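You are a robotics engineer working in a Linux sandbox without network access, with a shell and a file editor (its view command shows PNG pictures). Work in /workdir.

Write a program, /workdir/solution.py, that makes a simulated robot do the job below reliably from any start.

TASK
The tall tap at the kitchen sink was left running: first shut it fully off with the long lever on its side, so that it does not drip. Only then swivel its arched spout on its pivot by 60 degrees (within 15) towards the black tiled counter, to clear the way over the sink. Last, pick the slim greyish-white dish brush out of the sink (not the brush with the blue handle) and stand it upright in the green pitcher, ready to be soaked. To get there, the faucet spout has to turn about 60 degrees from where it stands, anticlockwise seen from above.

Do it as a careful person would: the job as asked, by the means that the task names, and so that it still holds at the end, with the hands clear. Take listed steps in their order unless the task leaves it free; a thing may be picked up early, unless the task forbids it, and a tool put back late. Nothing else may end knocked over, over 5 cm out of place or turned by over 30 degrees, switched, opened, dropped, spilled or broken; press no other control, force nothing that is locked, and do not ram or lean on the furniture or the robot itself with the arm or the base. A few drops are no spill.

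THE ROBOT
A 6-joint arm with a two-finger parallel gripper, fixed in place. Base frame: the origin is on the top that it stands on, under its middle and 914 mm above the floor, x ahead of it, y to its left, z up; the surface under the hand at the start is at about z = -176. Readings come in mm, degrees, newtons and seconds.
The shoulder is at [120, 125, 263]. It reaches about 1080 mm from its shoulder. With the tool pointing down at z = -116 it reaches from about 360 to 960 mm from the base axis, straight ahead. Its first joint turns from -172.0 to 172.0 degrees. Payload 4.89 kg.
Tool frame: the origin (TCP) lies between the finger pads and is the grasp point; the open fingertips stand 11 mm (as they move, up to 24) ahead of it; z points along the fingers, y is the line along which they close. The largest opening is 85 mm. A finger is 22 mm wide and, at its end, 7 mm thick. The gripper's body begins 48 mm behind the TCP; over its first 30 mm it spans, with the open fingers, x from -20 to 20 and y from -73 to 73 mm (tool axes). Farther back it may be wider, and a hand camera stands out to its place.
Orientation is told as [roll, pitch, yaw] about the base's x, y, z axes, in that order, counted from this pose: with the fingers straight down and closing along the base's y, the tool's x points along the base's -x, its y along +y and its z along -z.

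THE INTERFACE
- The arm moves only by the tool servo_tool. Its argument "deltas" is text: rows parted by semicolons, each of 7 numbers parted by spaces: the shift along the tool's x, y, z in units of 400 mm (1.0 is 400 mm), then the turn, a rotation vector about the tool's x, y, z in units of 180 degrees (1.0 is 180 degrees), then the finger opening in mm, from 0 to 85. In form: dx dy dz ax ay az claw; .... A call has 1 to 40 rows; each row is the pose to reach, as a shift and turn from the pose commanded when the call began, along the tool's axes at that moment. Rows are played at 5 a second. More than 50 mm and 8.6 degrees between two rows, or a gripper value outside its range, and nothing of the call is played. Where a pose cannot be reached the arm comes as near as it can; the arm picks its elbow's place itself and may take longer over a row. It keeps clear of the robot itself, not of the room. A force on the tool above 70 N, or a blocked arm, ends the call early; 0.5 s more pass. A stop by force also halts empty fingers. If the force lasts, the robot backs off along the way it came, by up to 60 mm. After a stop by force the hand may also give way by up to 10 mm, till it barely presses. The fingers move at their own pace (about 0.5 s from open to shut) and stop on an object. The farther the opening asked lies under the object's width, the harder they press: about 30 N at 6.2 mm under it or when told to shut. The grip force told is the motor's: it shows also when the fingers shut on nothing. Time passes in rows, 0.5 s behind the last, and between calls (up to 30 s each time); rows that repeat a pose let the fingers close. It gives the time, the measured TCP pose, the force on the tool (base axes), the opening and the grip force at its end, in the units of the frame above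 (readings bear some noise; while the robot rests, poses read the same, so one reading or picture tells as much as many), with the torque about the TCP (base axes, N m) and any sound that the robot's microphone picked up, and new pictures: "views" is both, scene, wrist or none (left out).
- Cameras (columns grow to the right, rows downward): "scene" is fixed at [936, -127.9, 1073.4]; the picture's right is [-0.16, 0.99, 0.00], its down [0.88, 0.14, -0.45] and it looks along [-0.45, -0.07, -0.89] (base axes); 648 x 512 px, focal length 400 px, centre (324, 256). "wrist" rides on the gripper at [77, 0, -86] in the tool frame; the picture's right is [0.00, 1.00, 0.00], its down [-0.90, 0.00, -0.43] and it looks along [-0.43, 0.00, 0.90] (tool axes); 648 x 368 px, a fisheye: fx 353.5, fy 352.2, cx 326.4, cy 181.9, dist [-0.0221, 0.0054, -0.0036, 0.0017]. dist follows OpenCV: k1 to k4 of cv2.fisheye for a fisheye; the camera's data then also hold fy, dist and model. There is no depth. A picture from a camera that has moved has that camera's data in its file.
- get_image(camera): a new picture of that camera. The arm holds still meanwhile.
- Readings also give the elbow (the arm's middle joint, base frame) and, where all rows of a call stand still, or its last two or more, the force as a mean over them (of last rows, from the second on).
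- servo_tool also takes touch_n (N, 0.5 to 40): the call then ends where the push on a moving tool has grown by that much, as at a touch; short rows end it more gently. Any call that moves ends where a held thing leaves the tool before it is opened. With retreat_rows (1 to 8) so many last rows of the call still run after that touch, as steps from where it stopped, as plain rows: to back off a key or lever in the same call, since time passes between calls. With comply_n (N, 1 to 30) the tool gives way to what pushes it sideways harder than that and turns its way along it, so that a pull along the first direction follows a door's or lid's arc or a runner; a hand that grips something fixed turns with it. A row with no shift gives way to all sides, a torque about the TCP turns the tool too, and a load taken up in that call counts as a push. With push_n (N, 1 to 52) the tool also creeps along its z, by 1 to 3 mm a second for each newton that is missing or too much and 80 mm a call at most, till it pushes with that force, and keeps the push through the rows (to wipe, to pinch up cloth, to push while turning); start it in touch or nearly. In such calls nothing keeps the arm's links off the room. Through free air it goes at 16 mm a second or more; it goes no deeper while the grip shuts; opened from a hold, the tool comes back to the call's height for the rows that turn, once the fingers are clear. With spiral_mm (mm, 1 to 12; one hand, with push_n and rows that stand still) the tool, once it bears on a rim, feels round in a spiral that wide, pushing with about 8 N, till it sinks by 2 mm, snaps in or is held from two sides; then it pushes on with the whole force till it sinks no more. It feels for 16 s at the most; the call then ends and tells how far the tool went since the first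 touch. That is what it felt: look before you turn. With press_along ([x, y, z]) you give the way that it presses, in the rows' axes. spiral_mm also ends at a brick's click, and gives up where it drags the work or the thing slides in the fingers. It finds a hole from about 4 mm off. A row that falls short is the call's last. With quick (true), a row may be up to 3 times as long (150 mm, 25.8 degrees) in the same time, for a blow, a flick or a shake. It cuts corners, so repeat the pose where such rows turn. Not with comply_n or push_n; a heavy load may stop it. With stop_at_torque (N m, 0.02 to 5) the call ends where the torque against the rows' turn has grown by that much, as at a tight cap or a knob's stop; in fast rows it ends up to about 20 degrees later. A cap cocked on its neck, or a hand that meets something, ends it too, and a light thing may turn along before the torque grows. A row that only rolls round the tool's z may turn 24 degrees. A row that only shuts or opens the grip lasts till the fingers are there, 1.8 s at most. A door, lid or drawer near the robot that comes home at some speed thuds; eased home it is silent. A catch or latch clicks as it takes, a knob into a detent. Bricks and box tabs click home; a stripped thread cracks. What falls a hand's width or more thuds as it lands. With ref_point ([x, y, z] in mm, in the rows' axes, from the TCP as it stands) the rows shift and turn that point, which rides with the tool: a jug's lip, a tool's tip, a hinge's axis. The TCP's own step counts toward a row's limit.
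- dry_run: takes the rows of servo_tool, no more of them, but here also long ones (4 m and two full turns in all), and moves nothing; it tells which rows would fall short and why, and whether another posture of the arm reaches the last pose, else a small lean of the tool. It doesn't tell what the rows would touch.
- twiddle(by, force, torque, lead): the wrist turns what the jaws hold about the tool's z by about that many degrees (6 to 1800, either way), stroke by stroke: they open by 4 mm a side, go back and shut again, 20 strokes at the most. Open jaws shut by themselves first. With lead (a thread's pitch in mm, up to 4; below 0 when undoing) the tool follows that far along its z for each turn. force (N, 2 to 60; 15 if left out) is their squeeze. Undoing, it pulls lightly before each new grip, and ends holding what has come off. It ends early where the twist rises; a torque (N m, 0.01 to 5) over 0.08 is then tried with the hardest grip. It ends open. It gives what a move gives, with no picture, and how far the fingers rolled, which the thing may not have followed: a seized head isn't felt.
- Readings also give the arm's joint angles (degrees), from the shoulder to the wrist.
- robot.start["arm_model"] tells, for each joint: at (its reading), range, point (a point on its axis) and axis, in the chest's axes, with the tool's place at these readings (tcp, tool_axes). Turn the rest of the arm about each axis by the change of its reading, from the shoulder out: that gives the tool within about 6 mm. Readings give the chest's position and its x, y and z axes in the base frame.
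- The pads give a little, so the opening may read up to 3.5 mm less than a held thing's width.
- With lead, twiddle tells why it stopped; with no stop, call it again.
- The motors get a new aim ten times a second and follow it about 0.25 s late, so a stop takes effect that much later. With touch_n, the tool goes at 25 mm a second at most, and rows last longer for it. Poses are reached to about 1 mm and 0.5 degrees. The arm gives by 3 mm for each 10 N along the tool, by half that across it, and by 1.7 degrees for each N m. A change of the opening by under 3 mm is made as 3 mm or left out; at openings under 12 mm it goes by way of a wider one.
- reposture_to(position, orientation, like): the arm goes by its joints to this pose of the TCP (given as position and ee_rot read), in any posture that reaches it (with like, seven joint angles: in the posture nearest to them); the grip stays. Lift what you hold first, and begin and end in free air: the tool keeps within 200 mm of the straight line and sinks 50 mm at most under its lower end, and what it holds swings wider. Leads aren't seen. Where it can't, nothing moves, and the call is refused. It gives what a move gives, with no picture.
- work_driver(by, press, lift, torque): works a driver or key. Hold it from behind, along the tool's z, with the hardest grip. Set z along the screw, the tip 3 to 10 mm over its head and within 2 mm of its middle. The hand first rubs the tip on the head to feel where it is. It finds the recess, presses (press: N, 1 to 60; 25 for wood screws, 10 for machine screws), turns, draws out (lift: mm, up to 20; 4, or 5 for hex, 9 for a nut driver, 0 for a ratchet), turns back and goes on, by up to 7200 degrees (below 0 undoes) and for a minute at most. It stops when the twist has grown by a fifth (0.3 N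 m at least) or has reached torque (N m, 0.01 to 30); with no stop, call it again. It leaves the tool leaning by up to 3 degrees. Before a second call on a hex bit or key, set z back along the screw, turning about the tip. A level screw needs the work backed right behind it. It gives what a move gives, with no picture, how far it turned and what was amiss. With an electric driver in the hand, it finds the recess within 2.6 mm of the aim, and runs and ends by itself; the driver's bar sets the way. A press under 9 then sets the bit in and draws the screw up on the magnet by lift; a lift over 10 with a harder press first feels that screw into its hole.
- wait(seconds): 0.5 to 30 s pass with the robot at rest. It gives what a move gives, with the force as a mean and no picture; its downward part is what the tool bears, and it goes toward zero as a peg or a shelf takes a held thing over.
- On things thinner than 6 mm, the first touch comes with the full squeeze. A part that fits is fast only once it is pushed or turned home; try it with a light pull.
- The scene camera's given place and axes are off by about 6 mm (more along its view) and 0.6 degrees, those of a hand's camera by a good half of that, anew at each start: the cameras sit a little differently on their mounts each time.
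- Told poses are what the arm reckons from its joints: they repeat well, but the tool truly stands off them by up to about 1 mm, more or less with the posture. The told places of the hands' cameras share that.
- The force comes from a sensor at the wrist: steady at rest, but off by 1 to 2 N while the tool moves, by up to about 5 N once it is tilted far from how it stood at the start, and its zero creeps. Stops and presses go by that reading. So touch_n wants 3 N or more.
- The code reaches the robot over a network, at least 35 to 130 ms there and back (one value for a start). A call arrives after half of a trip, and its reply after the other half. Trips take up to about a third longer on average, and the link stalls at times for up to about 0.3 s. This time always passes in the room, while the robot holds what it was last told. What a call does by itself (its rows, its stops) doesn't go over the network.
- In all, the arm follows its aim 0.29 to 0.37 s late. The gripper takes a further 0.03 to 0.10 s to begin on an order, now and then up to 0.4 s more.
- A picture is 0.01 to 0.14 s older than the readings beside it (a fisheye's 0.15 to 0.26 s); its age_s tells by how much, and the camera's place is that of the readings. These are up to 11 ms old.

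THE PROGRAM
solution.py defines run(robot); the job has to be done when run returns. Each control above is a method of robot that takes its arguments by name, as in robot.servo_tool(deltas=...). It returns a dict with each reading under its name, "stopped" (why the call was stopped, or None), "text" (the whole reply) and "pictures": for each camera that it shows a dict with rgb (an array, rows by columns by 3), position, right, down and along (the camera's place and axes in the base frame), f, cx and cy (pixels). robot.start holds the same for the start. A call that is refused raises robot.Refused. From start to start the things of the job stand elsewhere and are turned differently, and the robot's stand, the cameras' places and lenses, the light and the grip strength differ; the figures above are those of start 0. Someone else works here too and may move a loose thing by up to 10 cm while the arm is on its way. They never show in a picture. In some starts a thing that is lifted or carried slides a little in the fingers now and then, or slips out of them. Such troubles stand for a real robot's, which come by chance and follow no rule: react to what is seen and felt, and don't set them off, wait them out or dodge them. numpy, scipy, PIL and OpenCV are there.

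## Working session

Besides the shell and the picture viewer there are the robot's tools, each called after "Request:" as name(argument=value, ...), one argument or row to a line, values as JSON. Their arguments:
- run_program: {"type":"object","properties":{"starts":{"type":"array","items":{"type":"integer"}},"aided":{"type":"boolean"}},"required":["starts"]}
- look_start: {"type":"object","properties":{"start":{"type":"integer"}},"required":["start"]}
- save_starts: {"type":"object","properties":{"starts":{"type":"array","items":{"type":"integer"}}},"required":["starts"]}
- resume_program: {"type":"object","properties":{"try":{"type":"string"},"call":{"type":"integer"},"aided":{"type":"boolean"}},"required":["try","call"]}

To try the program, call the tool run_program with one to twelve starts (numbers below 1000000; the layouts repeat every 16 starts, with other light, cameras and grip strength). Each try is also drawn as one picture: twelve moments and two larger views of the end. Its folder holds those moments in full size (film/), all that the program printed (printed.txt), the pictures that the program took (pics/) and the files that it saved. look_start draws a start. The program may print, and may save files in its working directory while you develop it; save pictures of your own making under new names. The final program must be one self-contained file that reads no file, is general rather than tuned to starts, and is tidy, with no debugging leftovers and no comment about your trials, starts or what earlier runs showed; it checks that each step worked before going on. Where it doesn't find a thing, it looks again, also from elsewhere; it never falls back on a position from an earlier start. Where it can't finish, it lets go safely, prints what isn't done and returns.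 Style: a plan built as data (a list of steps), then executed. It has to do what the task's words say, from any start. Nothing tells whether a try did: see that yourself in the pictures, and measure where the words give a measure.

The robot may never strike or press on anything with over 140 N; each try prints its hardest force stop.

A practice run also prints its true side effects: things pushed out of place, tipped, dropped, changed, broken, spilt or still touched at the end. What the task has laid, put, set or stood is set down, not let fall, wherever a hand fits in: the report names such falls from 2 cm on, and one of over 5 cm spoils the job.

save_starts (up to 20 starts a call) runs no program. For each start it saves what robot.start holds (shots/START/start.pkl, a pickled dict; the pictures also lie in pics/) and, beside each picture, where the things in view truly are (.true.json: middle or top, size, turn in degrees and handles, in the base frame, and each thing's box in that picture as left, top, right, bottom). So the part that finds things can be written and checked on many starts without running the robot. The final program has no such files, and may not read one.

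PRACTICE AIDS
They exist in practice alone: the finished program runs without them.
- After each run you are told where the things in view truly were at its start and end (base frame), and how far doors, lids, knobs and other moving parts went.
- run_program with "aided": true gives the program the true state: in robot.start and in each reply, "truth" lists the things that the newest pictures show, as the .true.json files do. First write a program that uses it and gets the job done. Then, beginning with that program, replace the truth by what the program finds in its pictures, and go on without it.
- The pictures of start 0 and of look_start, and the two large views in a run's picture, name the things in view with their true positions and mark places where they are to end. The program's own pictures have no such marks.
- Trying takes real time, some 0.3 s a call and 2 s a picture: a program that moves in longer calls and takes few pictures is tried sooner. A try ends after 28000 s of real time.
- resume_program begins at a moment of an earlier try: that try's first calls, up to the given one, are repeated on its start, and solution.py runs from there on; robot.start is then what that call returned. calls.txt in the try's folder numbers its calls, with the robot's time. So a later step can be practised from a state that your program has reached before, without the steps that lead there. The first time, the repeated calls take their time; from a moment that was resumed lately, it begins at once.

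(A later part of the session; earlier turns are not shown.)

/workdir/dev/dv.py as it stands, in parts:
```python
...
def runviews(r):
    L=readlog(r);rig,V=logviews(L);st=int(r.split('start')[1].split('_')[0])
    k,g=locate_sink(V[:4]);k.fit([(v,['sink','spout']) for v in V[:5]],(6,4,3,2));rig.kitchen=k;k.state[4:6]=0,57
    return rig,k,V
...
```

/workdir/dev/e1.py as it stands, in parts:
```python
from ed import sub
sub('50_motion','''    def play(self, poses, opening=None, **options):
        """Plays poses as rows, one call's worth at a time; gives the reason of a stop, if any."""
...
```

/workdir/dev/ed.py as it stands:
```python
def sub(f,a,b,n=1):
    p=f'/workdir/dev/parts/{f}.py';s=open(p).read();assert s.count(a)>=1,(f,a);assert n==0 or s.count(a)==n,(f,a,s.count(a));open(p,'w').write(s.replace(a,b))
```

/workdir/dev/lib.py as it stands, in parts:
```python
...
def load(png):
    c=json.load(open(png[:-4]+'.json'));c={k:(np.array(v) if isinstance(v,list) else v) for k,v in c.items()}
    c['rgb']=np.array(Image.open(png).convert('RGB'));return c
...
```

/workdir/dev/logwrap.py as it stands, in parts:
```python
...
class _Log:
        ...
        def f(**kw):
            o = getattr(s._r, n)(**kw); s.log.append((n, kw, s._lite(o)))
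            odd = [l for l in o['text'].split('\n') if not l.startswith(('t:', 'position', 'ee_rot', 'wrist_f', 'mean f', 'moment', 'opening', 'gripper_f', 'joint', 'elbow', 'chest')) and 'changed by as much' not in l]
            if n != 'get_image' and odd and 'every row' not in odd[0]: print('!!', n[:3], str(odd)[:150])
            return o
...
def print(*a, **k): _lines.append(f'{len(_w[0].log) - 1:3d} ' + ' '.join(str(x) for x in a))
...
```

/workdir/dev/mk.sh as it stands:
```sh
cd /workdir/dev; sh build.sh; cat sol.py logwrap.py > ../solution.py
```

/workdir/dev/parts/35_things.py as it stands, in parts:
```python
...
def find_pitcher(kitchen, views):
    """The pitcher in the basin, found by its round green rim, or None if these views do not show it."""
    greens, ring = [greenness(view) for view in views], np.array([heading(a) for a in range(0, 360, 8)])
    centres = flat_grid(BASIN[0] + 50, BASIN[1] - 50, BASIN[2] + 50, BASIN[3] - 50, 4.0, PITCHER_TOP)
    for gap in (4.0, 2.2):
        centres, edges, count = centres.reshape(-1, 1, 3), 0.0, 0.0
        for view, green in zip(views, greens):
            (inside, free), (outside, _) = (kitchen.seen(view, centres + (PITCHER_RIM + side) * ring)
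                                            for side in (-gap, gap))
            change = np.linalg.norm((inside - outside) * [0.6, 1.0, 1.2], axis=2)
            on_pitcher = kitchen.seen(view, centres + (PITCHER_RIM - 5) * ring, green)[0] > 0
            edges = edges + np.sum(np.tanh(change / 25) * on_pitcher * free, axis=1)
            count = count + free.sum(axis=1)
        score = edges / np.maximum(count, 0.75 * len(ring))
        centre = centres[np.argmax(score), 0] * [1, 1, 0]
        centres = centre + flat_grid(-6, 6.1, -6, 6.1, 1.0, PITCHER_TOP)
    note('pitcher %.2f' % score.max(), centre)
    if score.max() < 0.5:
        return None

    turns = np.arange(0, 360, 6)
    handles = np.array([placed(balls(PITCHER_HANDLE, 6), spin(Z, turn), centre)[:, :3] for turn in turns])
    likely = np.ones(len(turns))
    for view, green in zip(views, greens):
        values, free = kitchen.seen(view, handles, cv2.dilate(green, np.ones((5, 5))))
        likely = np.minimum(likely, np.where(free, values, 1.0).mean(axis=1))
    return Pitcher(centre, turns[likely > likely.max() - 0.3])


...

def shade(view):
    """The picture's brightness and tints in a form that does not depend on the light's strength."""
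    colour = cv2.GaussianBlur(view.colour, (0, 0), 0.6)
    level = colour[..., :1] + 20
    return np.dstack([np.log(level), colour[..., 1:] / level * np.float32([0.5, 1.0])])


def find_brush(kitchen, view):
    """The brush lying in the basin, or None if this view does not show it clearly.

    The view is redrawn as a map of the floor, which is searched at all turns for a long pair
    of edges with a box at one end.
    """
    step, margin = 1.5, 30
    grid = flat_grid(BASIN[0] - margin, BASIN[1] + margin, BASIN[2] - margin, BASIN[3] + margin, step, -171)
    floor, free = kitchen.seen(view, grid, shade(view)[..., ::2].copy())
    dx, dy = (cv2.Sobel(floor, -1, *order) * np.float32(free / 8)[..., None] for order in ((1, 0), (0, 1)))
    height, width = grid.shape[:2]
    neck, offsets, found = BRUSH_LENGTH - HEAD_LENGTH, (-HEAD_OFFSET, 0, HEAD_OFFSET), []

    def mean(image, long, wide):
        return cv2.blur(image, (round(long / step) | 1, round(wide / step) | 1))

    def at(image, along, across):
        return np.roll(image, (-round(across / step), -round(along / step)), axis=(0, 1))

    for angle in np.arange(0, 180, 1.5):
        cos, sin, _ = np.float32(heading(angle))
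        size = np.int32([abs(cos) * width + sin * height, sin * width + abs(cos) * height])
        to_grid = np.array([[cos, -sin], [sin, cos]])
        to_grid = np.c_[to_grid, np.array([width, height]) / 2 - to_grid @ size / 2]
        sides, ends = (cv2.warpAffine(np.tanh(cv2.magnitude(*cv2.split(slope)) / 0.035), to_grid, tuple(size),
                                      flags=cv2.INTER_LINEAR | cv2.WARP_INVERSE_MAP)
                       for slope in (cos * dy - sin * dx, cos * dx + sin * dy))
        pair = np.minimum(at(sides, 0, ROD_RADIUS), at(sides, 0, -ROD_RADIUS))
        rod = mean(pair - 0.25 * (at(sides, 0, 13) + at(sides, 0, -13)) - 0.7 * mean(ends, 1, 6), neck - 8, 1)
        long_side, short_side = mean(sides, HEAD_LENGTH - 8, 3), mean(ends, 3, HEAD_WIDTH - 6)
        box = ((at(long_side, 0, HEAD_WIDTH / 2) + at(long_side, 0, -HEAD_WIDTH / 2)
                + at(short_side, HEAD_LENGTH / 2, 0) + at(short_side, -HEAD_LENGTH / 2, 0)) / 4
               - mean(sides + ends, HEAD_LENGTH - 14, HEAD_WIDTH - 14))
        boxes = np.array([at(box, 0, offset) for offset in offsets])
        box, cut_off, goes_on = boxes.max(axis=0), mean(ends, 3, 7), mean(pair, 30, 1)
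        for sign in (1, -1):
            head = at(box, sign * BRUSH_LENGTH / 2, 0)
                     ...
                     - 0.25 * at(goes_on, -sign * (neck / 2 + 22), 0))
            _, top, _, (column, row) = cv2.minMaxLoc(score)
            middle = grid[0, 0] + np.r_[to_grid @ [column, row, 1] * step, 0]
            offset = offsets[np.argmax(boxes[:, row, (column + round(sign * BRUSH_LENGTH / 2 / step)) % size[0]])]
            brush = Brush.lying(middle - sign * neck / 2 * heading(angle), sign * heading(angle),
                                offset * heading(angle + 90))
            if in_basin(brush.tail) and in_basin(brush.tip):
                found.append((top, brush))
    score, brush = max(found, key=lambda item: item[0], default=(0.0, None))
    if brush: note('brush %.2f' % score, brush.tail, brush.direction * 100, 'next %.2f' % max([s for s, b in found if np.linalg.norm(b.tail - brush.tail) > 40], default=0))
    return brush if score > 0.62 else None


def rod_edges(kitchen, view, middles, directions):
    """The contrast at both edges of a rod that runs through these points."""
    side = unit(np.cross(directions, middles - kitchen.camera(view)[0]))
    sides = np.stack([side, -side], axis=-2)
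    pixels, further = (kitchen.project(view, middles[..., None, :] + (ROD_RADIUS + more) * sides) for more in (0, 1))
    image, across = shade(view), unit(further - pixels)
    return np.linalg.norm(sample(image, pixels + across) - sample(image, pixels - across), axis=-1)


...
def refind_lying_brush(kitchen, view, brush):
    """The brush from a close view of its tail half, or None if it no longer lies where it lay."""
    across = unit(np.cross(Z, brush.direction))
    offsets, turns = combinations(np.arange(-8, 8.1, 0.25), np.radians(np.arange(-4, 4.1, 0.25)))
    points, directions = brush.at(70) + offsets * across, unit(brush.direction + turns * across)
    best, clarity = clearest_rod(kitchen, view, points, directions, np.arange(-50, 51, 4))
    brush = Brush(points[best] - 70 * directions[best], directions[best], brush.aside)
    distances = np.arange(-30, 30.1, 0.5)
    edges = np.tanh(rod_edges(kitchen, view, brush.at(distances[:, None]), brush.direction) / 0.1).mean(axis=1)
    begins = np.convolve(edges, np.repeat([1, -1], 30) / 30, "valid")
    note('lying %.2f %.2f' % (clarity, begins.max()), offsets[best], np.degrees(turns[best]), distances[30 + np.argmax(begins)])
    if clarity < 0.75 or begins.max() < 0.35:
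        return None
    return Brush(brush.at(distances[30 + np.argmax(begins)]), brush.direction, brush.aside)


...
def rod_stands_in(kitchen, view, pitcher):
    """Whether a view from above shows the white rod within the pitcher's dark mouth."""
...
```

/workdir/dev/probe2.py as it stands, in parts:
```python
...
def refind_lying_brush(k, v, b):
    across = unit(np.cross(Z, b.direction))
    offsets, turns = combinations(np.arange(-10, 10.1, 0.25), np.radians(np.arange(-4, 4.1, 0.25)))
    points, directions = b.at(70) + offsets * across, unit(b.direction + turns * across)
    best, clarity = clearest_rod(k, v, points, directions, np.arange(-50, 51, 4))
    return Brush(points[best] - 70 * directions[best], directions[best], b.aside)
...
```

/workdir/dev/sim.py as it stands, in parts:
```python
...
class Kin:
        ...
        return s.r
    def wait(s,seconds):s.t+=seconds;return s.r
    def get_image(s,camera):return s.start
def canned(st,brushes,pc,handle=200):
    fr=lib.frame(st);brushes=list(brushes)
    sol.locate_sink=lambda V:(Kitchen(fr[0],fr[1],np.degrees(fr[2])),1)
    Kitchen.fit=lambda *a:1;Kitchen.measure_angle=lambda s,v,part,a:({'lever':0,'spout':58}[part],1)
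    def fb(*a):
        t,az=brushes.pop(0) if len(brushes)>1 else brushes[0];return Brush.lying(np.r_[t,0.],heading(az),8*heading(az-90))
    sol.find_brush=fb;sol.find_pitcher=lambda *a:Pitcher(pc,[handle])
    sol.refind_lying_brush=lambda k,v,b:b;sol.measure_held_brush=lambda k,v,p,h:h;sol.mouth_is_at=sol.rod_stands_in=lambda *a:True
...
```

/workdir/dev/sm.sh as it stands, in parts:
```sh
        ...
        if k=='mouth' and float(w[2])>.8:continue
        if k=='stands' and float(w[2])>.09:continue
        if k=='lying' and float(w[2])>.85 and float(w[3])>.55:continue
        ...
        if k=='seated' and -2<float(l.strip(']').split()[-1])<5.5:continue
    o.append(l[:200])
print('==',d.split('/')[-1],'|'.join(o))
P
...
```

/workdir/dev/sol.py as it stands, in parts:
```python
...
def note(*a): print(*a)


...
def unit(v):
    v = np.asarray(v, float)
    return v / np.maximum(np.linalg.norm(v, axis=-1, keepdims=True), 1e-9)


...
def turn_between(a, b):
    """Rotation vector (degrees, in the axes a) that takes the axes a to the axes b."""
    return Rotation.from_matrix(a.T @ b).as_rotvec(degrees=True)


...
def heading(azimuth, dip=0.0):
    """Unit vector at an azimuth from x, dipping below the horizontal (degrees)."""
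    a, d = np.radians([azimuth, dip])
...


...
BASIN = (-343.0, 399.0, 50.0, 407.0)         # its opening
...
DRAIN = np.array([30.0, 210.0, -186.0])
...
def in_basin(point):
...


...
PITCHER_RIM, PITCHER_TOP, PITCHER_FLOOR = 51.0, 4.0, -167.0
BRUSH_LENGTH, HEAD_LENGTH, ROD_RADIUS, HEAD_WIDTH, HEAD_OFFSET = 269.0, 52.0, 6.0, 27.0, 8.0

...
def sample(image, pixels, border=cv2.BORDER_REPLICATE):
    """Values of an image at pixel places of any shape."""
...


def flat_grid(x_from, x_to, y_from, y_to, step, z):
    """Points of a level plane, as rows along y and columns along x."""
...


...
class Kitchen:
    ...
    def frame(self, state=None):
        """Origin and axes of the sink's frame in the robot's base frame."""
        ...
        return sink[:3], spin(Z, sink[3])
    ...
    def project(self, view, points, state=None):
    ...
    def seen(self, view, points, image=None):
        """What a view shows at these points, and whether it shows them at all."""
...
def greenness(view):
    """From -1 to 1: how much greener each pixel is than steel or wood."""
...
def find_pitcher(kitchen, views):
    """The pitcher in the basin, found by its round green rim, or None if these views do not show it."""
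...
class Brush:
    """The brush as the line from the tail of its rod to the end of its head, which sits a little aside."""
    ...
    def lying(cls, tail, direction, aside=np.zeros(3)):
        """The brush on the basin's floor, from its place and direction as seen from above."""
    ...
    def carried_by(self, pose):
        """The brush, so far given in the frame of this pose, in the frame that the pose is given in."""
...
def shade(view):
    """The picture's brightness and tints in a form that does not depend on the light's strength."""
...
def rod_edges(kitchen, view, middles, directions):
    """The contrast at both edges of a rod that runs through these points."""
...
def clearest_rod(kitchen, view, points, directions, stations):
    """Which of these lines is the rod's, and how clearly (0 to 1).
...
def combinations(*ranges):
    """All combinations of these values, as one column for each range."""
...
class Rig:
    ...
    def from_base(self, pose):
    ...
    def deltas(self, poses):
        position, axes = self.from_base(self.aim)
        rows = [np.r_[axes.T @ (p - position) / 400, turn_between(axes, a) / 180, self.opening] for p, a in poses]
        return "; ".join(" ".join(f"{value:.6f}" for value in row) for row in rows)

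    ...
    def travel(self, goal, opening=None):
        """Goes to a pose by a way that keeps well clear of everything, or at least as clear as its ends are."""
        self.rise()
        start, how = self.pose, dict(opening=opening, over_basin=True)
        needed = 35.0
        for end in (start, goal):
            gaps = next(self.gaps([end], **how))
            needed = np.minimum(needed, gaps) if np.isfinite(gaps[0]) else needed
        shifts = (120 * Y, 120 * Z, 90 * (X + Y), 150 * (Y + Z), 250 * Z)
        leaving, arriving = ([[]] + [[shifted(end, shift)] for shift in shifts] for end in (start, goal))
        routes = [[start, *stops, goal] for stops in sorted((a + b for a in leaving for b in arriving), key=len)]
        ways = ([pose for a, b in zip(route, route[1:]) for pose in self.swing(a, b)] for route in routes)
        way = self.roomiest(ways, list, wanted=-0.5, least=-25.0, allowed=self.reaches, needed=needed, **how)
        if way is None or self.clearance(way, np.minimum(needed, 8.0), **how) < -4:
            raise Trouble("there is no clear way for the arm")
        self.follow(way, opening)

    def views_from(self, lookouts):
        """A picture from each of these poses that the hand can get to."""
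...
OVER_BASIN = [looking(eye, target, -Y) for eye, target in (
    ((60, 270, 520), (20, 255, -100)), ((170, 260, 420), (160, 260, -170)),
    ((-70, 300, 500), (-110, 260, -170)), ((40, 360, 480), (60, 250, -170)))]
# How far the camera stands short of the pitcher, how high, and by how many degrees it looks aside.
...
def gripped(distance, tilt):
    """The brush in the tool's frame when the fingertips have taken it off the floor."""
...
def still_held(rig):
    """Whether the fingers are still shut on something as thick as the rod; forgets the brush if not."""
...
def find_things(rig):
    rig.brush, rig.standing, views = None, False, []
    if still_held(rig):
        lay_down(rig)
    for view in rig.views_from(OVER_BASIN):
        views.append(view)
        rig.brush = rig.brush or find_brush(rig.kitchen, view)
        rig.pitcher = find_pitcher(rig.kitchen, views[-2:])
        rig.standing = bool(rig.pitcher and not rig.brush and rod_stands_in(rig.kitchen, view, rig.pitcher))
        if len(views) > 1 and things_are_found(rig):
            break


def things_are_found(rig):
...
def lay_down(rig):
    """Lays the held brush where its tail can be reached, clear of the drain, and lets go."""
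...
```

```bash
cd /workdir/dev; cat > fb.py <<'E'
from dv import *
def floor_height(point):
    low, high = np.reshape(BASIN, (2, 2)).T
    way = point[..., :2] - DRAIN[:2]
    return DRAIN[2] + 10 * np.max(np.maximum(way / (high - DRAIN[:2]), way / (low - DRAIN[:2])), axis=-1)
def fb(kitchen, views, lift=8, soft=0.035, blur=0.6, step=1.5, power=1, green=True, hw=HEAD_WIDTH, hl=HEAD_LENGTH, floorw=1.0, ch=(0,2), w=(0.25,0.7,1.0,0.4), da=1.5):
    margin = 30
    grid = flat_grid(BASIN[0] - margin, BASIN[1] + margin, BASIN[2] - margin, BASIN[3] + margin, step, 0)
    grid[..., 2] = floor_height(grid) + lift
    slopes, count = [], 0
    for view in views:
        colour = cv2.GaussianBlur(view.colour, (0, 0), blur)
        level = colour[..., :1] + 20
        sh = np.dstack([np.log(level), colour[..., 1:] / level * np.float32([0.5, 1.0])])
        floor, free = kitchen.seen(view, grid, sh[..., list(ch)].copy())
        if green: free &= kitchen.seen(view, grid, cv2.dilate(greenness(view), np.ones((5, 5))))[0] < 0.5
        slopes.append([cv2.Sobel(floor, -1, *order) * np.float32(free / 8)[..., None] for order in ((1, 0), (0, 1))])
        count = count + free
    weight = np.float32(1 / np.maximum(count, floorw))
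    height, width = grid.shape[:2]
    neck, offsets, found = BRUSH_LENGTH - hl, (-HEAD_OFFSET, 0, HEAD_OFFSET), []
    def mean(image, long, wide):
        return cv2.blur(image, (round(long / step) | 1, round(wide / step) | 1))
    def at(image, along, across):
        return np.roll(image, (-round(across / step), -round(along / step)), axis=(0, 1))
    for angle in np.arange(0, 180, da):
        cos, sin, _ = np.float32(heading(angle))
        size = np.int32([abs(cos) * width + sin * height, sin * width + abs(cos) * height])
        to_grid = np.array([[cos, -sin], [sin, cos]])
        to_grid = np.c_[to_grid, np.array([width, height]) / 2 - to_grid @ size / 2]
        sides, ends = (cv2.warpAffine(weight * sum(np.tanh(cv2.magnitude(*cv2.split(a * dx + b * dy)) / soft) for dx, dy in slopes), to_grid, tuple(size),
                                      flags=cv2.INTER_LINEAR | cv2.WARP_INVERSE_MAP)
                       for a, b in ((-sin, cos), (cos, sin)))
        pair = np.minimum(at(sides, 0, ROD_RADIUS), at(sides, 0, -ROD_RADIUS))
        rod = mean(pair - w[0] * (at(sides, 0, 13) + at(sides, 0, -13)) - w[1] * mean(ends, 1, 6), neck - 8, 1)
        long_side, short_side = mean(sides, hl - 8, 3), mean(ends, 3, hw - 6)
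        box = ((at(long_side, 0, hw / 2) + at(long_side, 0, -hw / 2)
                + at(short_side, hl / 2, 0) + at(short_side, -hl / 2, 0)) / 4
               - w[2] * mean(sides + ends, hl - 14, hw - 14))
        boxes = np.array([at(box, 0, offset) for offset in offsets])
        box, cut_off, goes_on = boxes.max(axis=0), mean(ends, 3, 7), mean(pair, 30, 1)
        for sign in (1, -1):
            head = at(box, sign * BRUSH_LENGTH / 2, 0)
            score = (np.minimum(rod, head) + w[3] * (rod + head) + 0.2 * at(cut_off, -sign * neck / 2, 0)
                     - 0.25 * at(goes_on, -sign * (neck / 2 + 22), 0))
            _, top, _, (column, row) = cv2.minMaxLoc(score)
            middle = grid[0, 0] + np.r_[to_grid @ [column, row, 1] * step, 0]
            offset = offsets[np.argmax(boxes[:, row, (column + round(sign * BRUSH_LENGTH / 2 / step)) % size[0]])]
            brush = Brush.lying(middle - sign * neck / 2 * heading(angle), sign * heading(angle), offset * heading(angle + 90))
            if in_basin(brush.tail) and in_basin(brush.tip):
                found.append((top, brush, rod[row, column], head[row, column]))
    return found
def judge(d, found):
    ok = [f for f in found if np.linalg.norm((f[1].at(134.5) - d['centre'])[:2]) < 16]
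    t = max(ok, key=lambda f: f[0], default=(0, None, 0, 0))
    bad = [f for f in found if t[1] is None or np.linalg.norm(f[1].tail - t[1].tail) > 30]
    return t, max(bad, key=lambda f: f[0])
if __name__=='__main__':
    from multiprocessing import Pool
    cv2.setNumThreads(1)
    D=pickle.load(open('data.pkl','rb'))
    def one(a):
        j,idx,kw=a;d=D[j];t,b=judge(d,fb(d['k'],[d['views'][i] for i in idx if i in d['views']],**kw));return t[0],b[0],t[2],t[3]
    with Pool(2) as p:
        for spec in sys.argv[1:]:
            idx,kw=eval(spec);R=np.array(p.map(one,[(j,idx,kw) for j in range(len(D))]))
            m=R[:,0]-R[:,1]
            print(spec,'true min %.2f mean %.2f | false max %.2f mean %.2f | margin'%(R[:,0].min(),R[:,0].mean(),R[:,1].max(),R[:,1].mean()),np.sort(m*100).round()[:5],'ratio',(np.sort(R[:,0]/R[:,1])*10).round()[[0,1,2,9]],'rod %.2f head %.2f'%tuple(R[:,2:].mean(0)),flush=True)
E
time python fb.py "[0],{}" "[2],{}" "[0,1],{}" "[0,2,6],{}" "[2,3,4,5,6],{}" "[0,1,2,3,4,5,6],{}" "[0,2,6],dict(lift=12)" "[0,2,6],dict(lift=5)" "[0,2,6],dict(hw=24)" "[0,2,6],dict(soft=0.05)" "[0,2,6],dict(soft=0.025)" "[0,2,6],dict(blur=0.9)"
```

```text
[0],{} true min 0.24 mean 0.83 | false max 0.81 mean 0.46 | margin [-13.  21.  23.  25.  26.] ratio [ 6. 14. 14. 19.] rod 0.47 head 0.38
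[2],{} true min 0.00 mean 0.72 | false max 0.64 mean 0.44 | margin [-34.   1.   5.   9.  10.] ratio [ 0. 10. 11. 17.] rod 0.42 head 0.33
[0,1],{} true min 0.36 mean 0.72 | false max 0.74 mean 0.38 | margin [12. 16. 18. 20. 21.] ratio [12. 14. 15. 20.] rod 0.41 head 0.32
[0,2,6],{} true min 0.00 mean 0.76 | false max 0.63 mean 0.36 | margin [-19.  15.  24.  30.  33.] ratio [ 0. 13. 15. 23.] rod 0.45 head 0.34
[2,3,4,5,6],{} true min 0.00 mean 0.43 | false max 0.52 mean 0.26 | margin [-20. -11.  -2.   8.  13.] ratio [ 0.  0.  5. 18.] rod 0.29 head 0.15
[0,1,2,3,4,5,6],{} true min 0.00 mean 0.50 | false max 0.58 mean 0.25 | margin [-7. -5. -3. 14. 21.] ratio [ 0.  0.  9. 20.] rod 0.32 head 0.20
[0,2,6],dict(lift=12) true min 0.00 mean 0.79 | false max 0.66 mean 0.38 | margin [-23.  11.  28.  32.  36.] ratio [ 0. 12. 16. 22.] rod 0.45 head 0.35
[0,2,6],dict(lift=5) true min 0.00 mean 0.74 | false max 0.61 mean 0.35 | margin [-19.  17.  25.  26.  28.] ratio [ 0. 14. 14. 24.] rod 0.44 head 0.32
[0,2,6],dict(hw=24) true min 0.00 mean 0.73 | false max 0.70 mean 0.39 | margin [-21.  11.  16.  18.  21.] ratio [ 0. 12. 13. 18.] rod 0.45 head 0.31
[0,2,6],dict(soft=0.05) true min 0.29 mean 0.83 | false max 0.66 mean 0.37 | margin [11. 15. 31. 31. 35.] ratio [13. 15. 16. 23.] rod 0.50 head 0.37
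[0,2,6],dict(soft=0.025) true min 0.00 mean 0.64 | false max 0.56 mean 0.34 | margin [-23.   5.  13.  16.  22.] ratio [ 0. 12. 14. 19.] rod 0.39 head 0.27
[0,2,6],dict(blur=0.9) true min 0.00 mean 0.81 | false max 0.68 mean 0.38 | margin [-22.  16.  27.  31.  35.] ratio [ 0. 13. 15. 24.] rod 0.46 head 0.36
real	2m23.035s
user	4m30.713s
sys	0m7.393s
```

```bash
cd /workdir/dev; cat > t7.py <<'E'
from fb import *
from multiprocessing import Pool
cv2.setNumThreads(1)
D=pickle.load(open('data.pkl','rb'))
J=[(j,i) for j in range(len(D)) for i in (0,2,4,5) if i in D[j]['views']]
def one(a):
    j,i,kw=a;d=D[j];t,b=judge(d,fb(d['k'],[d['views'][i]],**kw));return t[0],b[0],t[2],t[3]
with Pool(2) as p:
    for spec in sys.argv[1:]:
        kw=dict(soft=.05,blur=.9,lift=10);kw.update(eval('dict(%s)'%spec));R=np.array(p.map(one,[(j,i,kw) for j,i in J]))
        ratio=R[:,0]/R[:,1];far=np.array([i==0 for _,i in J])
        print(spec.ljust(28),'true %.2f false %.2f | ratio far %.2f near %.2f | <1: %d <1.3: %d of %d'%(R[:,0].mean(),R[:,1].mean(),ratio[far].mean(),ratio[~far].mean(),(ratio<1).sum(),(ratio<1.3).sum(),len(R)),'rod %.2f head %.2f'%tuple(R[:,2:].mean(0)),flush=True)
E
time python t7.py "" "soft=.08" "soft=.035" "blur=1.3" "hw=29" "hl=56" "hl=48" "ch=(0,1)" "w=(.25,1.2,1.0,.4)" "w=(.25,.7,.5,.4)" "w=(.1,.7,1.0,.4)" "w=(.25,.7,1.0,1.0)"
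```

```text
                             true 0.79 false 0.44 | ratio far 2.03 near 1.78 | <1: 3 <1.3: 8 of 72 rod 0.45 head 0.39
soft=.08                     true 0.73 false 0.39 | ratio far 2.05 near 1.85 | <1: 2 <1.3: 5 of 72 rod 0.43 head 0.35
soft=.035                    true 0.76 false 0.46 | ratio far 1.88 near 1.62 | <1: 5 <1.3: 12 of 72 rod 0.42 head 0.38
blur=1.3                     true 0.78 false 0.45 | ratio far 1.91 near 1.73 | <1: 3 <1.3: 10 of 72 rod 0.45 head 0.38
hw=29                        true 0.76 false 0.42 | ratio far 2.01 near 1.76 | <1: 3 <1.3: 14 of 72 rod 0.45 head 0.36
hl=56                        true 0.81 false 0.44 | ratio far 1.97 near 1.81 | <1: 2 <1.3: 8 of 72 rod 0.46 head 0.40
hl=48                        true 0.76 false 0.44 | ratio far 1.88 near 1.70 | <1: 3 <1.3: 12 of 72 rod 0.44 head 0.35
ch=(0,1)                     true 0.84 false 0.45 | ratio far 2.02 near 1.83 | <1: 3 <1.3: 7 of 72 rod 0.47 head 0.41
w=(.25,1.2,1.0,.4)           true 0.73 false 0.39 | ratio far 2.03 near 1.89 | <1: 3 <1.3: 9 of 72 rod 0.38 head 0.37
w=(.25,.7,.5,.4)             true 0.92 false 0.59 | ratio far 1.78 near 1.51 | <1: 2 <1.3: 11 of 72 rod 0.46 head 0.49
w=(.1,.7,1.0,.4)             true 0.87 false 0.51 | ratio far 1.85 near 1.68 | <1: 3 <1.3: 12 of 72 rod 0.56 head 0.40
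w=(.25,.7,1.0,1.0)           true 1.30 false 0.77 | ratio far 1.84 near 1.67 | <1: 5 <1.3: 9 of 72 rod 0.46 head 0.40
real	7m25.684s
user	14m0.203s
sys	0m30.367s
```

```bash
cd /workdir/dev; cat > t8.py <<'E'
from fb import *
from multiprocessing import Pool
cv2.setNumThreads(1)
D=pickle.load(open('data.pkl','rb'))
J=[(j,i) for j in range(len(D)) for i in D[j]['views']]
def one(a):
    j,i=a;d=D[j];return [(f[0],f[1].tail,f[1].at(269)) for f in fb(d['k'],[d['views'][i]],soft=.065,blur=.9,lift=10,hl=54,ch=(0,1,2)[:2],w=(.25,1.1,1.0,.4))]
with Pool(2) as p: pickle.dump(dict(zip(J,p.map(one,J))),open('cands.pkl','wb'))
E
time python t8.py; cat > t9.py <<'E'
from dv import *
D=pickle.load(open('data.pkl','rb'));C=pickle.load(open('cands.pkl','rb'))
def vote(lists,near=20):
    ends=[np.array([np.r_[t[:2],p[:2]] for _,t,p in l]) for l in lists];sc=[np.array([s for s,_,_ in l]) for l in lists]
    A=np.vstack(ends);sup=np.mean([np.max((cdist(A,e)<near)*s,axis=1) for e,s in zip(ends,sc)],axis=0)
    b=np.argmax(sup+1e-3*np.concatenate(sc));far=np.linalg.norm(A-A[b],axis=1)>60
    return A[b],sup[b],sup[far].max()
for order in ([0,2,6,5,3,4],[0,1,6,4,5,3],[0,6,3,5,4,2]):
  print(order)
  for j,d in enumerate(D):
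    row=''
    for n in range(1,7):
        a,s,nx=vote([C[j,i] for i in order[:n] if (j,i) in C]);e=np.linalg.norm((a[:2]+a[2:])/2-d['centre'][:2])
        row+='%s%3.0f/%2.0f  '%(' ' if e<16 else 'X',s*100,nx*100)
    if 'X' in row or order[1]==2: print(d['run'][9:].rjust(3),d['n'],row)
E
python t9.py
```

```text
[0, 2, 6, 5, 3, 4]
114 0  102/41    98/40   104/43    94/32    93/35    91/35  
114 1   65/33    70/32    76/33    77/32    76/27    74/23  
115 0   94/49    99/51   107/54   102/41   101/43    98/45  
115 1   71/34    81/31    82/33    87/34    84/34    83/35  
115 2   74/48    67/49    73/51    68/43    66/42    64/41  
115 3  115/70   111/66   108/62   111/61   104/58   105/57  
115 4  108/36    81/30    71/20    67/20    58/23    48/19  
116 0  102/39   102/44   109/48   103/38   101/38    99/38  
116 1   84/38    90/27    89/21    85/25    83/24    84/21  
116 2   64/39    64/49    63/53    70/53    68/54    67/53  
208 0   98/49    97/50   105/51    98/38    98/39    95/41  
208 1   87/31    95/30    94/31    87/28    81/29    84/29  
 22 0  100/41    95/43   103/48    97/36    96/35    93/36  
 22 1   66/33    74/27    76/30    79/23    81/23    81/25  
247 0   94/42    92/43   104/49    94/37    93/41    91/41  
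247 1   60/36    62/28    70/27    76/25    76/25    75/24  
247 2   37/37    46/27    49/27    50/26    40/27    40/22  
247 3   74/31    79/30    81/32    75/24    73/21    72/22  
[0, 1, 6, 4, 5, 3]
[0, 6, 3, 5, 4, 2]
real	1m20.645s
user	2m30.164s
sys	0m4.181s
```

```bash
cd /workdir/dev; cat > t10.py <<'E'
from dv import *
D=pickle.load(open('data.pkl','rb'))
R=[]
for d in D:
    if d['n'] not in (0,3): continue
    o,f=d['k'].frame();p=d['p'];c=f.T@(np.array(p['centre'])-25.5*heading(p['yaw'])-o);row=''
    for idx in ([0],[1],[2],[3],[4],[5],[6],[7],[8],[0,2],[0,3],[2,6]):
        out=[];sol.note=lambda *a:out.append(a)
        find_pitcher(d['k'],[d['views'][i] for i in idx if i in d['views']]);s=float(out[0][0].split()[1]);e=np.linalg.norm((out[0][1]-c)[:2])
        row+='%2.0f:%-3.0f '%(s*100,e)
    print(d['run'][9:].rjust(3),row,c[:2].round())
E
python t10.py
```

```text
114 67:8   60:4   83:5   72:5   79:5   61:5   87:8   31:95  73:4   73:6   67:7   84:6    [205. 255.]
115 81:7   66:3   83:7   79:5   86:5   60:4   79:7   25:89  76:7   82:7   78:5   80:6    [223. 219.]
115 83:6   63:3   84:7   78:6   87:5   58:3   80:6   25:90  79:6   82:7   77:5   81:6    [223. 219.]
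116 80:5   78:5   84:4   87:6   83:5   24:127 78:4   20:156 86:4   82:4   83:6   80:4    [312. 264.]
208 80:4   76:4   89:3   77:6   89:3   37:102 67:3   30:104 71:8   90:1   79:6   90:2    [261. 311.]
 22 79:4   68:6   83:4   73:5   74:4   44:2   81:4   22:150 75:4   80:4   75:5   82:4    [259. 154.]
247 57:77  53:76  60:76  63:78  84:77  76:78  34:76  50:79  63:6   70:77  58:77  90:76   [213. 242.]
247 55:6   40:4   72:2   60:5   71:5   36:2   69:4   16:102 62:5   60:4   57:6   70:4    [216. 247.]
```

```bash
cd /workdir/dev; cat > close.py <<'E'
from dv import *
import os
from multiprocessing import Pool
cv2.setNumThreads(1)
def one(r):
    sol.note=lambda *a:None
    notes=open(f'../runs/{r}/notes.txt').read().split('\n')
    calls=[int(l.split()[0]) for l in notes if ' lying ' in l]
    if not calls: return []
    rig,k,V=runviews(r);out=[]
    for v in V:
        if v.call in calls:
            p,a=rig.from_base(v.tool)
            if abs(np.degrees(np.arccos(-a[2,2]))-15)>5: continue
            h=225 if p[2]>0 else 80
            b=gripped(45,15).carried_by((p-h*Z,a));b=Brush.lying(b.tail,unit(b.direction*[1,1,0]))
            v.lens={n:x for n,x in v.lens.items() if n!='rgb'};v.rgb=v.rgb.astype(np.uint8)
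            out.append((r,k,v,b,h))
    return out
if __name__=='__main__':
    runs=[os.path.basename(p) for p in sorted(glob.glob('../runs/013_*')+glob.glob('../runs/018_*'))]
    with Pool(2) as p: C=sum(p.map(one,runs),[])
    pickle.dump(C,open('close.pkl','wb'));print(len(C))
E
python close.py; cat > t11.py <<'E'
from dv import *
C=pickle.load(open('close.pkl','rb'));rng=np.random.default_rng(0)
def ev(k,v,b):
    out=[];sol.note=lambda *a:out.append(a);refind_lying_brush(k,v,b);w=out[0][0].split();return float(w[1]),float(w[2]),out[0][3]
T=[];N=[]
for r,k,v,b,h in C:
    T.append(ev(k,v,b))
    for _ in range(4):
        ac=unit(np.cross(Z,b.direction));N.append(ev(k,v,Brush.lying(b.tail+ac*rng.choice([-1,1])*rng.uniform(25,70),b.direction)))
T,N=np.array(T),np.array(N);np.set_printoptions(precision=2)
print(np.sort(T[:,0])[:12],np.percentile(N[:,0],[50,75,90,97,100]));print(np.sort(T[:,1])[:14],np.percentile(N[:,1],[50,75,90,97,100]));print(np.sort(T[:,2])[[0,1,2,3,-4,-3,-2,-1]])
E
python t11.py
```

```text
50
[0.66 0.85 0.87 0.88 0.91 0.92 0.93 0.94 0.94 0.94 0.95 0.95] [0.27 0.31 0.37 0.65 0.79]
[0.37 0.47 0.63 0.68 0.68 0.69 0.69 0.7  0.71 0.72 0.73 0.75 0.75 0.76] [0.21 0.31 0.41 0.47 0.72]
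[-15.  -15.   -9.5  -8.    0.    0.    0.5   0.5]
```

```bash
cd /workdir/dev; cat > t12.py <<'E'
from dv import *
C=pickle.load(open('close.pkl','rb'));np.set_printoptions(precision=2)
def tail(kitchen,view,brush,w,s,n=30):
    across = unit(np.cross(Z, brush.direction))
    offsets, turns = combinations(np.arange(-8, 8.1, 0.25), np.radians(np.arange(-4, 4.1, 0.25)))
    points, directions = brush.at(70) + offsets * across, unit(brush.direction + turns * across)
    best, clarity = clearest_rod(kitchen, view, points, directions, np.arange(-50, 51, 4))
    brush = Brush(points[best] - 70 * directions[best], directions[best], brush.aside)
    distances = np.arange(-40, 40.1, 0.5);P=brush.at(distances[:, None])
    edges = np.tanh(rod_edges(kitchen, view, P, brush.direction) / 0.1).mean(axis=1)
    colours = sample(shade(view), kitchen.project(view, P))
    steps=np.tanh(np.linalg.norm(colours[4:]-colours[:-4],axis=1)/s);steps=np.r_[0,0,steps,0,0]
    out=[]
    for mode in range(3):
        if mode==0: b=np.convolve(edges, np.repeat([1, -1], n) / n, "same")
        if mode==1: b=b+w*steps
        if mode==2: b=b-w*np.roll(np.convolve(steps,np.ones(n)/n,'same'),-n//2-5)
        c=b[n:-n];out+=[c.max(),distances[n+np.argmax(c)]]
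    return out
for w,s in ((.6,.1),(1,.15)):
  R=np.array([[tail(k,v,Brush.lying(b.at(sh),b.direction),w,s) for sh in (0,60,-60)] for r,k,v,b,h in C])
  for m in range(3):
    print(w,s,m,'true',np.sort(R[:,0,2*m])[:5],'pos',np.sort(R[:,0,2*m+1])[[0,1,2,3,-4,-3,-2,-1]],'null',np.percentile(R[:,1,2*m],[50,90,100]),np.percentile(R[:,2,2*m],[50,90,100]))
print([(c[0],c[2].call,R[i,0,1],R[i,0,5]) for i,c in enumerate(C) if abs(R[i,0,5])>5 or abs(R[i,0,1]-R[i,0,5])>3])
E
python t12.py
```

```text
0.6 0.1 0 true [0.37 0.47 0.63 0.68 0.68] pos [-17.5 -16.5  -9.5  -8.    0.    0.    0.5   0.5] null [0.35 0.49 0.59] [0.07 0.15 0.26]
0.6 0.1 1 true [0.81 1.02 1.08 1.09 1.17] pos [-17.  -16.5 -11.   -7.5  -0.5   0.    0.5   0.5] null [0.65 0.79 0.93] [0.6  0.7  0.79]
0.6 0.1 2 true [0.74 0.96 0.98 1.02 1.03] pos [-17.  -16.5 -11.   -7.5  -0.5   0.    0.5   1. ] null [0.54 0.72 0.85] [0.42 0.49 0.53]
1 0.15 0 true [0.37 0.47 0.63 0.68 0.68] pos [-17.5 -16.5  -9.5  -8.    0.    0.    0.5   0.5] null [0.35 0.49 0.59] [0.07 0.15 0.26]
1 0.15 1 true [0.93 1.14 1.16 1.28 1.31] pos [-17.  -16.5 -11.   -7.5  -0.5  -0.5   0.5   1. ] null [0.76 0.99 1.26] [0.97 1.05 1.07]
1 0.15 2 true [0.85 1.05 1.07 1.08 1.18] pos [-16.5 -16.5 -11.   -7.5  -0.5   0.    0.5   1. ] null [0.63 0.9  1.13] [0.72 0.81 0.82]
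[('013_start105', 48, np.float64(-7.5), np.float64(-7.5)), ('013_start105', 84, np.float64(-6.5), np.float64(-6.5)), ('013_start105', 123, np.float64(-6.5), np.float64(-6.5)), ('018_start105', 38, np.float64(-7.5), np.float64(-7.5)), ('018_start243', 38, np.float64(-6.5), np.float64(-6.5)), ('018_start243', 137, np.float64(-9.5), np.float64(-11.0)), ('018_start243', 152, np.float64(-8.0), np.float64(-7.5)), ('018_start245', 57, np.float64(-17.5), np.float64(-16.5)), ('018_start245', 60, np.float64(-16.5), np.float64(-16.5))]
```

```bash
cd /workdir/dev; cat > e2.py <<'E'
from ed import sub
sub('20_shapes','''def floor_height(point):
    """The basin's floor, which falls from its walls to the drain."""
    low, high = np.reshape(BASIN, (2, 2)).T
    way = point[:2] - DRAIN[:2]
    return DRAIN[2] + 10 * np.max(np.maximum(way / (high - DRAIN[:2]), way / (low - DRAIN[:2])))
''','''def floor_height(points):
    """The basin's floor, which falls from its walls to the drain."""
    low, high = np.reshape(BASIN, (2, 2)).T
    way = points[..., :2] - DRAIN[:2]
    return DRAIN[2] + 10 * np.max(np.maximum(way / (high - DRAIN[:2]), way / (low - DRAIN[:2])), axis=-1)
''')
sub('20_shapes','269.0, 52.0, 6.0','269.0, 54.0, 6.0')
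sub('35_things','if score.max() < 0.5:','if score.max() < 0.45:')
sub('35_things','''def shade(view):
    """The picture's brightness and tints in a form that does not depend on the light's strength."""
    colour = cv2.GaussianBlur(view.colour, (0, 0), 0.6)
''','''def shade(view, blur=0.6):
    """The picture's brightness and tints in a form that does not depend on the light's strength."""
    colour = cv2.GaussianBlur(view.colour, (0, 0), blur)
''')
sub('35_things','''def find_brush(kitchen, view):
    """The brush lying in the basin, or None if this view does not show it clearly.

    The view is redrawn as a map of the floor, which is searched at all turns for a long pair
    of edges with a box at one end.
    """
    step, margin = 1.5, 30
    grid = flat_grid(BASIN[0] - margin, BASIN[1] + margin, BASIN[2] - margin, BASIN[3] + margin, step, -171)
    floor, free = kitchen.seen(view, grid, shade(view)[..., ::2].copy())
''','''def brush_sightings(kitchen, view):
    """For each direction, the likeliest place of a brush lying in the basin, as pairs (score, brush).

    The view is redrawn as a map of the floor, which is searched for a long pair of edges with a box at one end.
    """
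    step, margin = 1.5, 30
    grid = flat_grid(BASIN[0] - margin, BASIN[1] + margin, BASIN[2] - margin, BASIN[3] + margin, step, 0)
    grid[..., 2] = floor_height(grid) + 10
    floor, free = kitchen.seen(view, grid, shade(view, 0.9)[..., :2].copy())
    free &= kitchen.seen(view, grid, cv2.dilate(greenness(view), np.ones((5, 5))))[0] < 0.5
''')
sub('35_things','/ 0.035), to_grid','/ 0.065), to_grid')
sub('35_things','- 0.7 * mean(ends, 1, 6)','- 1.1 * mean(ends, 1, 6)')
import re
s=open('parts/35_things.py').read()
a=s.index("    score, brush = max(found, key=");b=s.index("def rod_edges")
s=s[:a]+'''    return found


def likeliest_brush(sightings):
    """The brush that the views agree on best, if any, and its lead over the best one elsewhere.

    Reflections in the steel look like a rod, too, but they wander from view to view.
    """
    seen = [(index, score, brush) for index, found in enumerate(sightings) for score, brush in found]
    views, scores, brushes = (np.array(column) for column in zip(*seen))
    ends = np.array([np.r_[brush.tail, brush.at(BRUSH_LENGTH)] for brush in brushes])
    apart = cdist(ends, ends)
    support = np.mean([np.max((apart < 20) * (views == view) * scores, axis=1) for view in set(views)], axis=0)
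    best = np.argmax(support + 0.001 * scores)
    lead = support[best] - support[apart[best] > 60].max()
    note('brush %.2f' % support[best], brushes[best].tail, brushes[best].direction * 100, 'lead %.2f' % lead)
    return (brushes[best], lead) if support[best] > 0.3 else (None, 0.0)


'''+s[b:]
open('parts/35_things.py','w').write(s)
sub('35_things','''    brush = Brush(points[best] - 70 * directions[best], directions[best], brush.aside)
    distances = np.arange(-30, 30.1, 0.5)
''','''    brush = Brush(points[best] - 70 * directions[best], directions[best], brush.aside)
    distances = np.arange(-38, 38.1, 0.5)
''')
sub('35_things','''    if clarity < 0.75 or begins.max() < 0.35:
        return None
    return Brush(brush.at(distances[30 + np.argmax(begins)]), brush.direction, brush.aside)
''','''    tail = brush.at(distances[30 + np.argmax(begins)]) if begins.max() > 0.2 else brush.tail
    return Brush(tail, brush.direction, brush.aside) if clarity > 0.5 else None
''')
sub('70_brush','''    ((60, 270, 520), (20, 255, -100)), ((170, 260, 420), (160, 260, -170)),
    ((-70, 300, 500), (-110, 260, -170)), ((40, 360, 480), (60, 250, -170)))]''','''    ((60, 270, 520), (20, 255, -100)), ((60, 250, 280), (60, 250, -170)), ((40, 170, 260), (40, 240, -170)),
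    ((-110, 270, 260), (-110, 250, -170)), ((60, 350, 260), (60, 260, -170)), ((220, 250, 280), (190, 250, -170)))]''')
sub('70_brush','''    rig.brush, rig.standing, views = None, False, []
    if still_held(rig):
        lay_down(rig)
    for view in rig.views_from(OVER_BASIN):
        views.append(view)
        rig.brush = rig.brush or find_brush(rig.kitchen, view)
        rig.pitcher = find_pitcher(rig.kitchen, views[-2:])
        rig.standing = bool(rig.pitcher and not rig.brush and rod_stands_in(rig.kitchen, view, rig.pitcher))
        if len(views) > 1 and things_are_found(rig):
            break
''','''    rig.brush, rig.standing = None, False
    if still_held(rig):
        lay_down(rig)
    rig.pitcher, views, sightings = None, [], []
    for view in rig.views_from(OVER_BASIN):
        views.append(view)
        sightings.append(brush_sightings(rig.kitchen, view))
        rig.brush, lead = likeliest_brush(sightings)
        pitcher = find_pitcher(rig.kitchen, views[-2:])
        rig.pitcher = pitcher or rig.pitcher
        rig.standing = bool(pitcher and lead < 0.25 and rod_stands_in(rig.kitchen, view, pitcher))
        if len(views) > 1 and pitcher and (rig.standing or lead > 0.15):
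            break
''')
sub('50_motion','''        position, axes = self.from_base(self.aim)
        rows = [np.r_[axes.T @ (p - position) / 400, turn_between(axes, a) / 180, self.opening] for p, a in poses]
''','''        """Poses as rows of shifts and turns from the commanded pose; the turns run on past half a circle."""
        (origin, frame), rows, last = self.from_base(self.aim), [], np.zeros(3)
        for position, axes in poses:
            turn = turn_between(frame, axes)
            last = min(turn, turn - 360 * unit(turn), key=lambda option: np.linalg.norm(option - last))
            rows.append(np.r_[frame.T @ (position - origin) / 400, last / 180, self.opening])
''')
sub('50_motion','shifts = (120 * Y, 120 * Z, 90 * (X + Y), 150 * (Y + Z), 250 * Z)','shifts = (120 * Y, 120 * Z, 90 * (X + Y), 150 * (Y + Z), 250 * Z, 150 * X)')
E
python e2.py; sh mk.sh; sed -i "s/sol.find_brush=fb;/sol.brush_sightings=lambda *a:0;sol.likeliest_brush=lambda S:(fb() if len(S)==2 else None,1);/" sim.py; sed -i "s/    def wait(s,seconds)/    def dry_run(s,deltas):return {}\n    def wait(s,seconds)/" sim.py; python sim.py 7 197 315 | grep -v -- '->' | tail -12; cat > t13.py <<'E'
from dv import *
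D=pickle.load(open('data.pkl','rb'));m=np.zeros(9)
for d in D:
    sol.note=lambda *a:None
    p=find_pitcher(d['k'],[d['views'][0],d['views'][2]])
    for i,v in d['views'].items():
        if d['run'].endswith('247') and d['n']==0: continue
        out=[];sol.note=lambda *a:out.append(a);rod_stands_in(d['k'],v,p);m[i]=max(m[i],float(out[0][0].split()[1]))
print(m*1000)
E
python t13.py
```

```text
floor False False [ 0.  0. -8.]
roomiest 16 
roomiest 28 (45, 15, 0)
roomiest 21 
roomiest 3 
floor False False [ 0.  0. -8.]
roomiest 10 
roomiest 82 
roomiest 8 
roomiest 82 
NOT DONE: make room for the hand at the brush's tail; pick up the brush; set the brush down in the pitcher; leave the brush standing in the pitcher
458.4000000000001 2.942469596862793
[0. 0. 0. 0. 0. 0. 0. 0. 0.]
```

```bash
cd /workdir/dev; python - <<'E'
s=open('sm.sh').read()
s=s.replace("""            if float(w[2])>.72 and re.search(r'\\[ ?(8[789]|9[0-3])\\.\\d* 33\\d',l):continue""","""            if float(w[-1])>.3 and re.search(r'\\[ ?(8[6789]|9[0-4])\\.\\d* 3(2[89]|3\\d)',l):continue""")
s=s.replace("if k=='stands' and float(w[2])>.09","if k=='stands' and (float(w[2])>.09 or float(w[2])==0)")
s=s.replace("o.append(l[:200])","o.append(l[:140].replace('the commanded pose is now the measured one',''))")
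s=s.replace("'|'.join(o))","'|'.join(o)[:1500])")
open('sm.sh','w').write(s)
E
grep -c "w\[-1\]" sm.sh
```

```text
1
```

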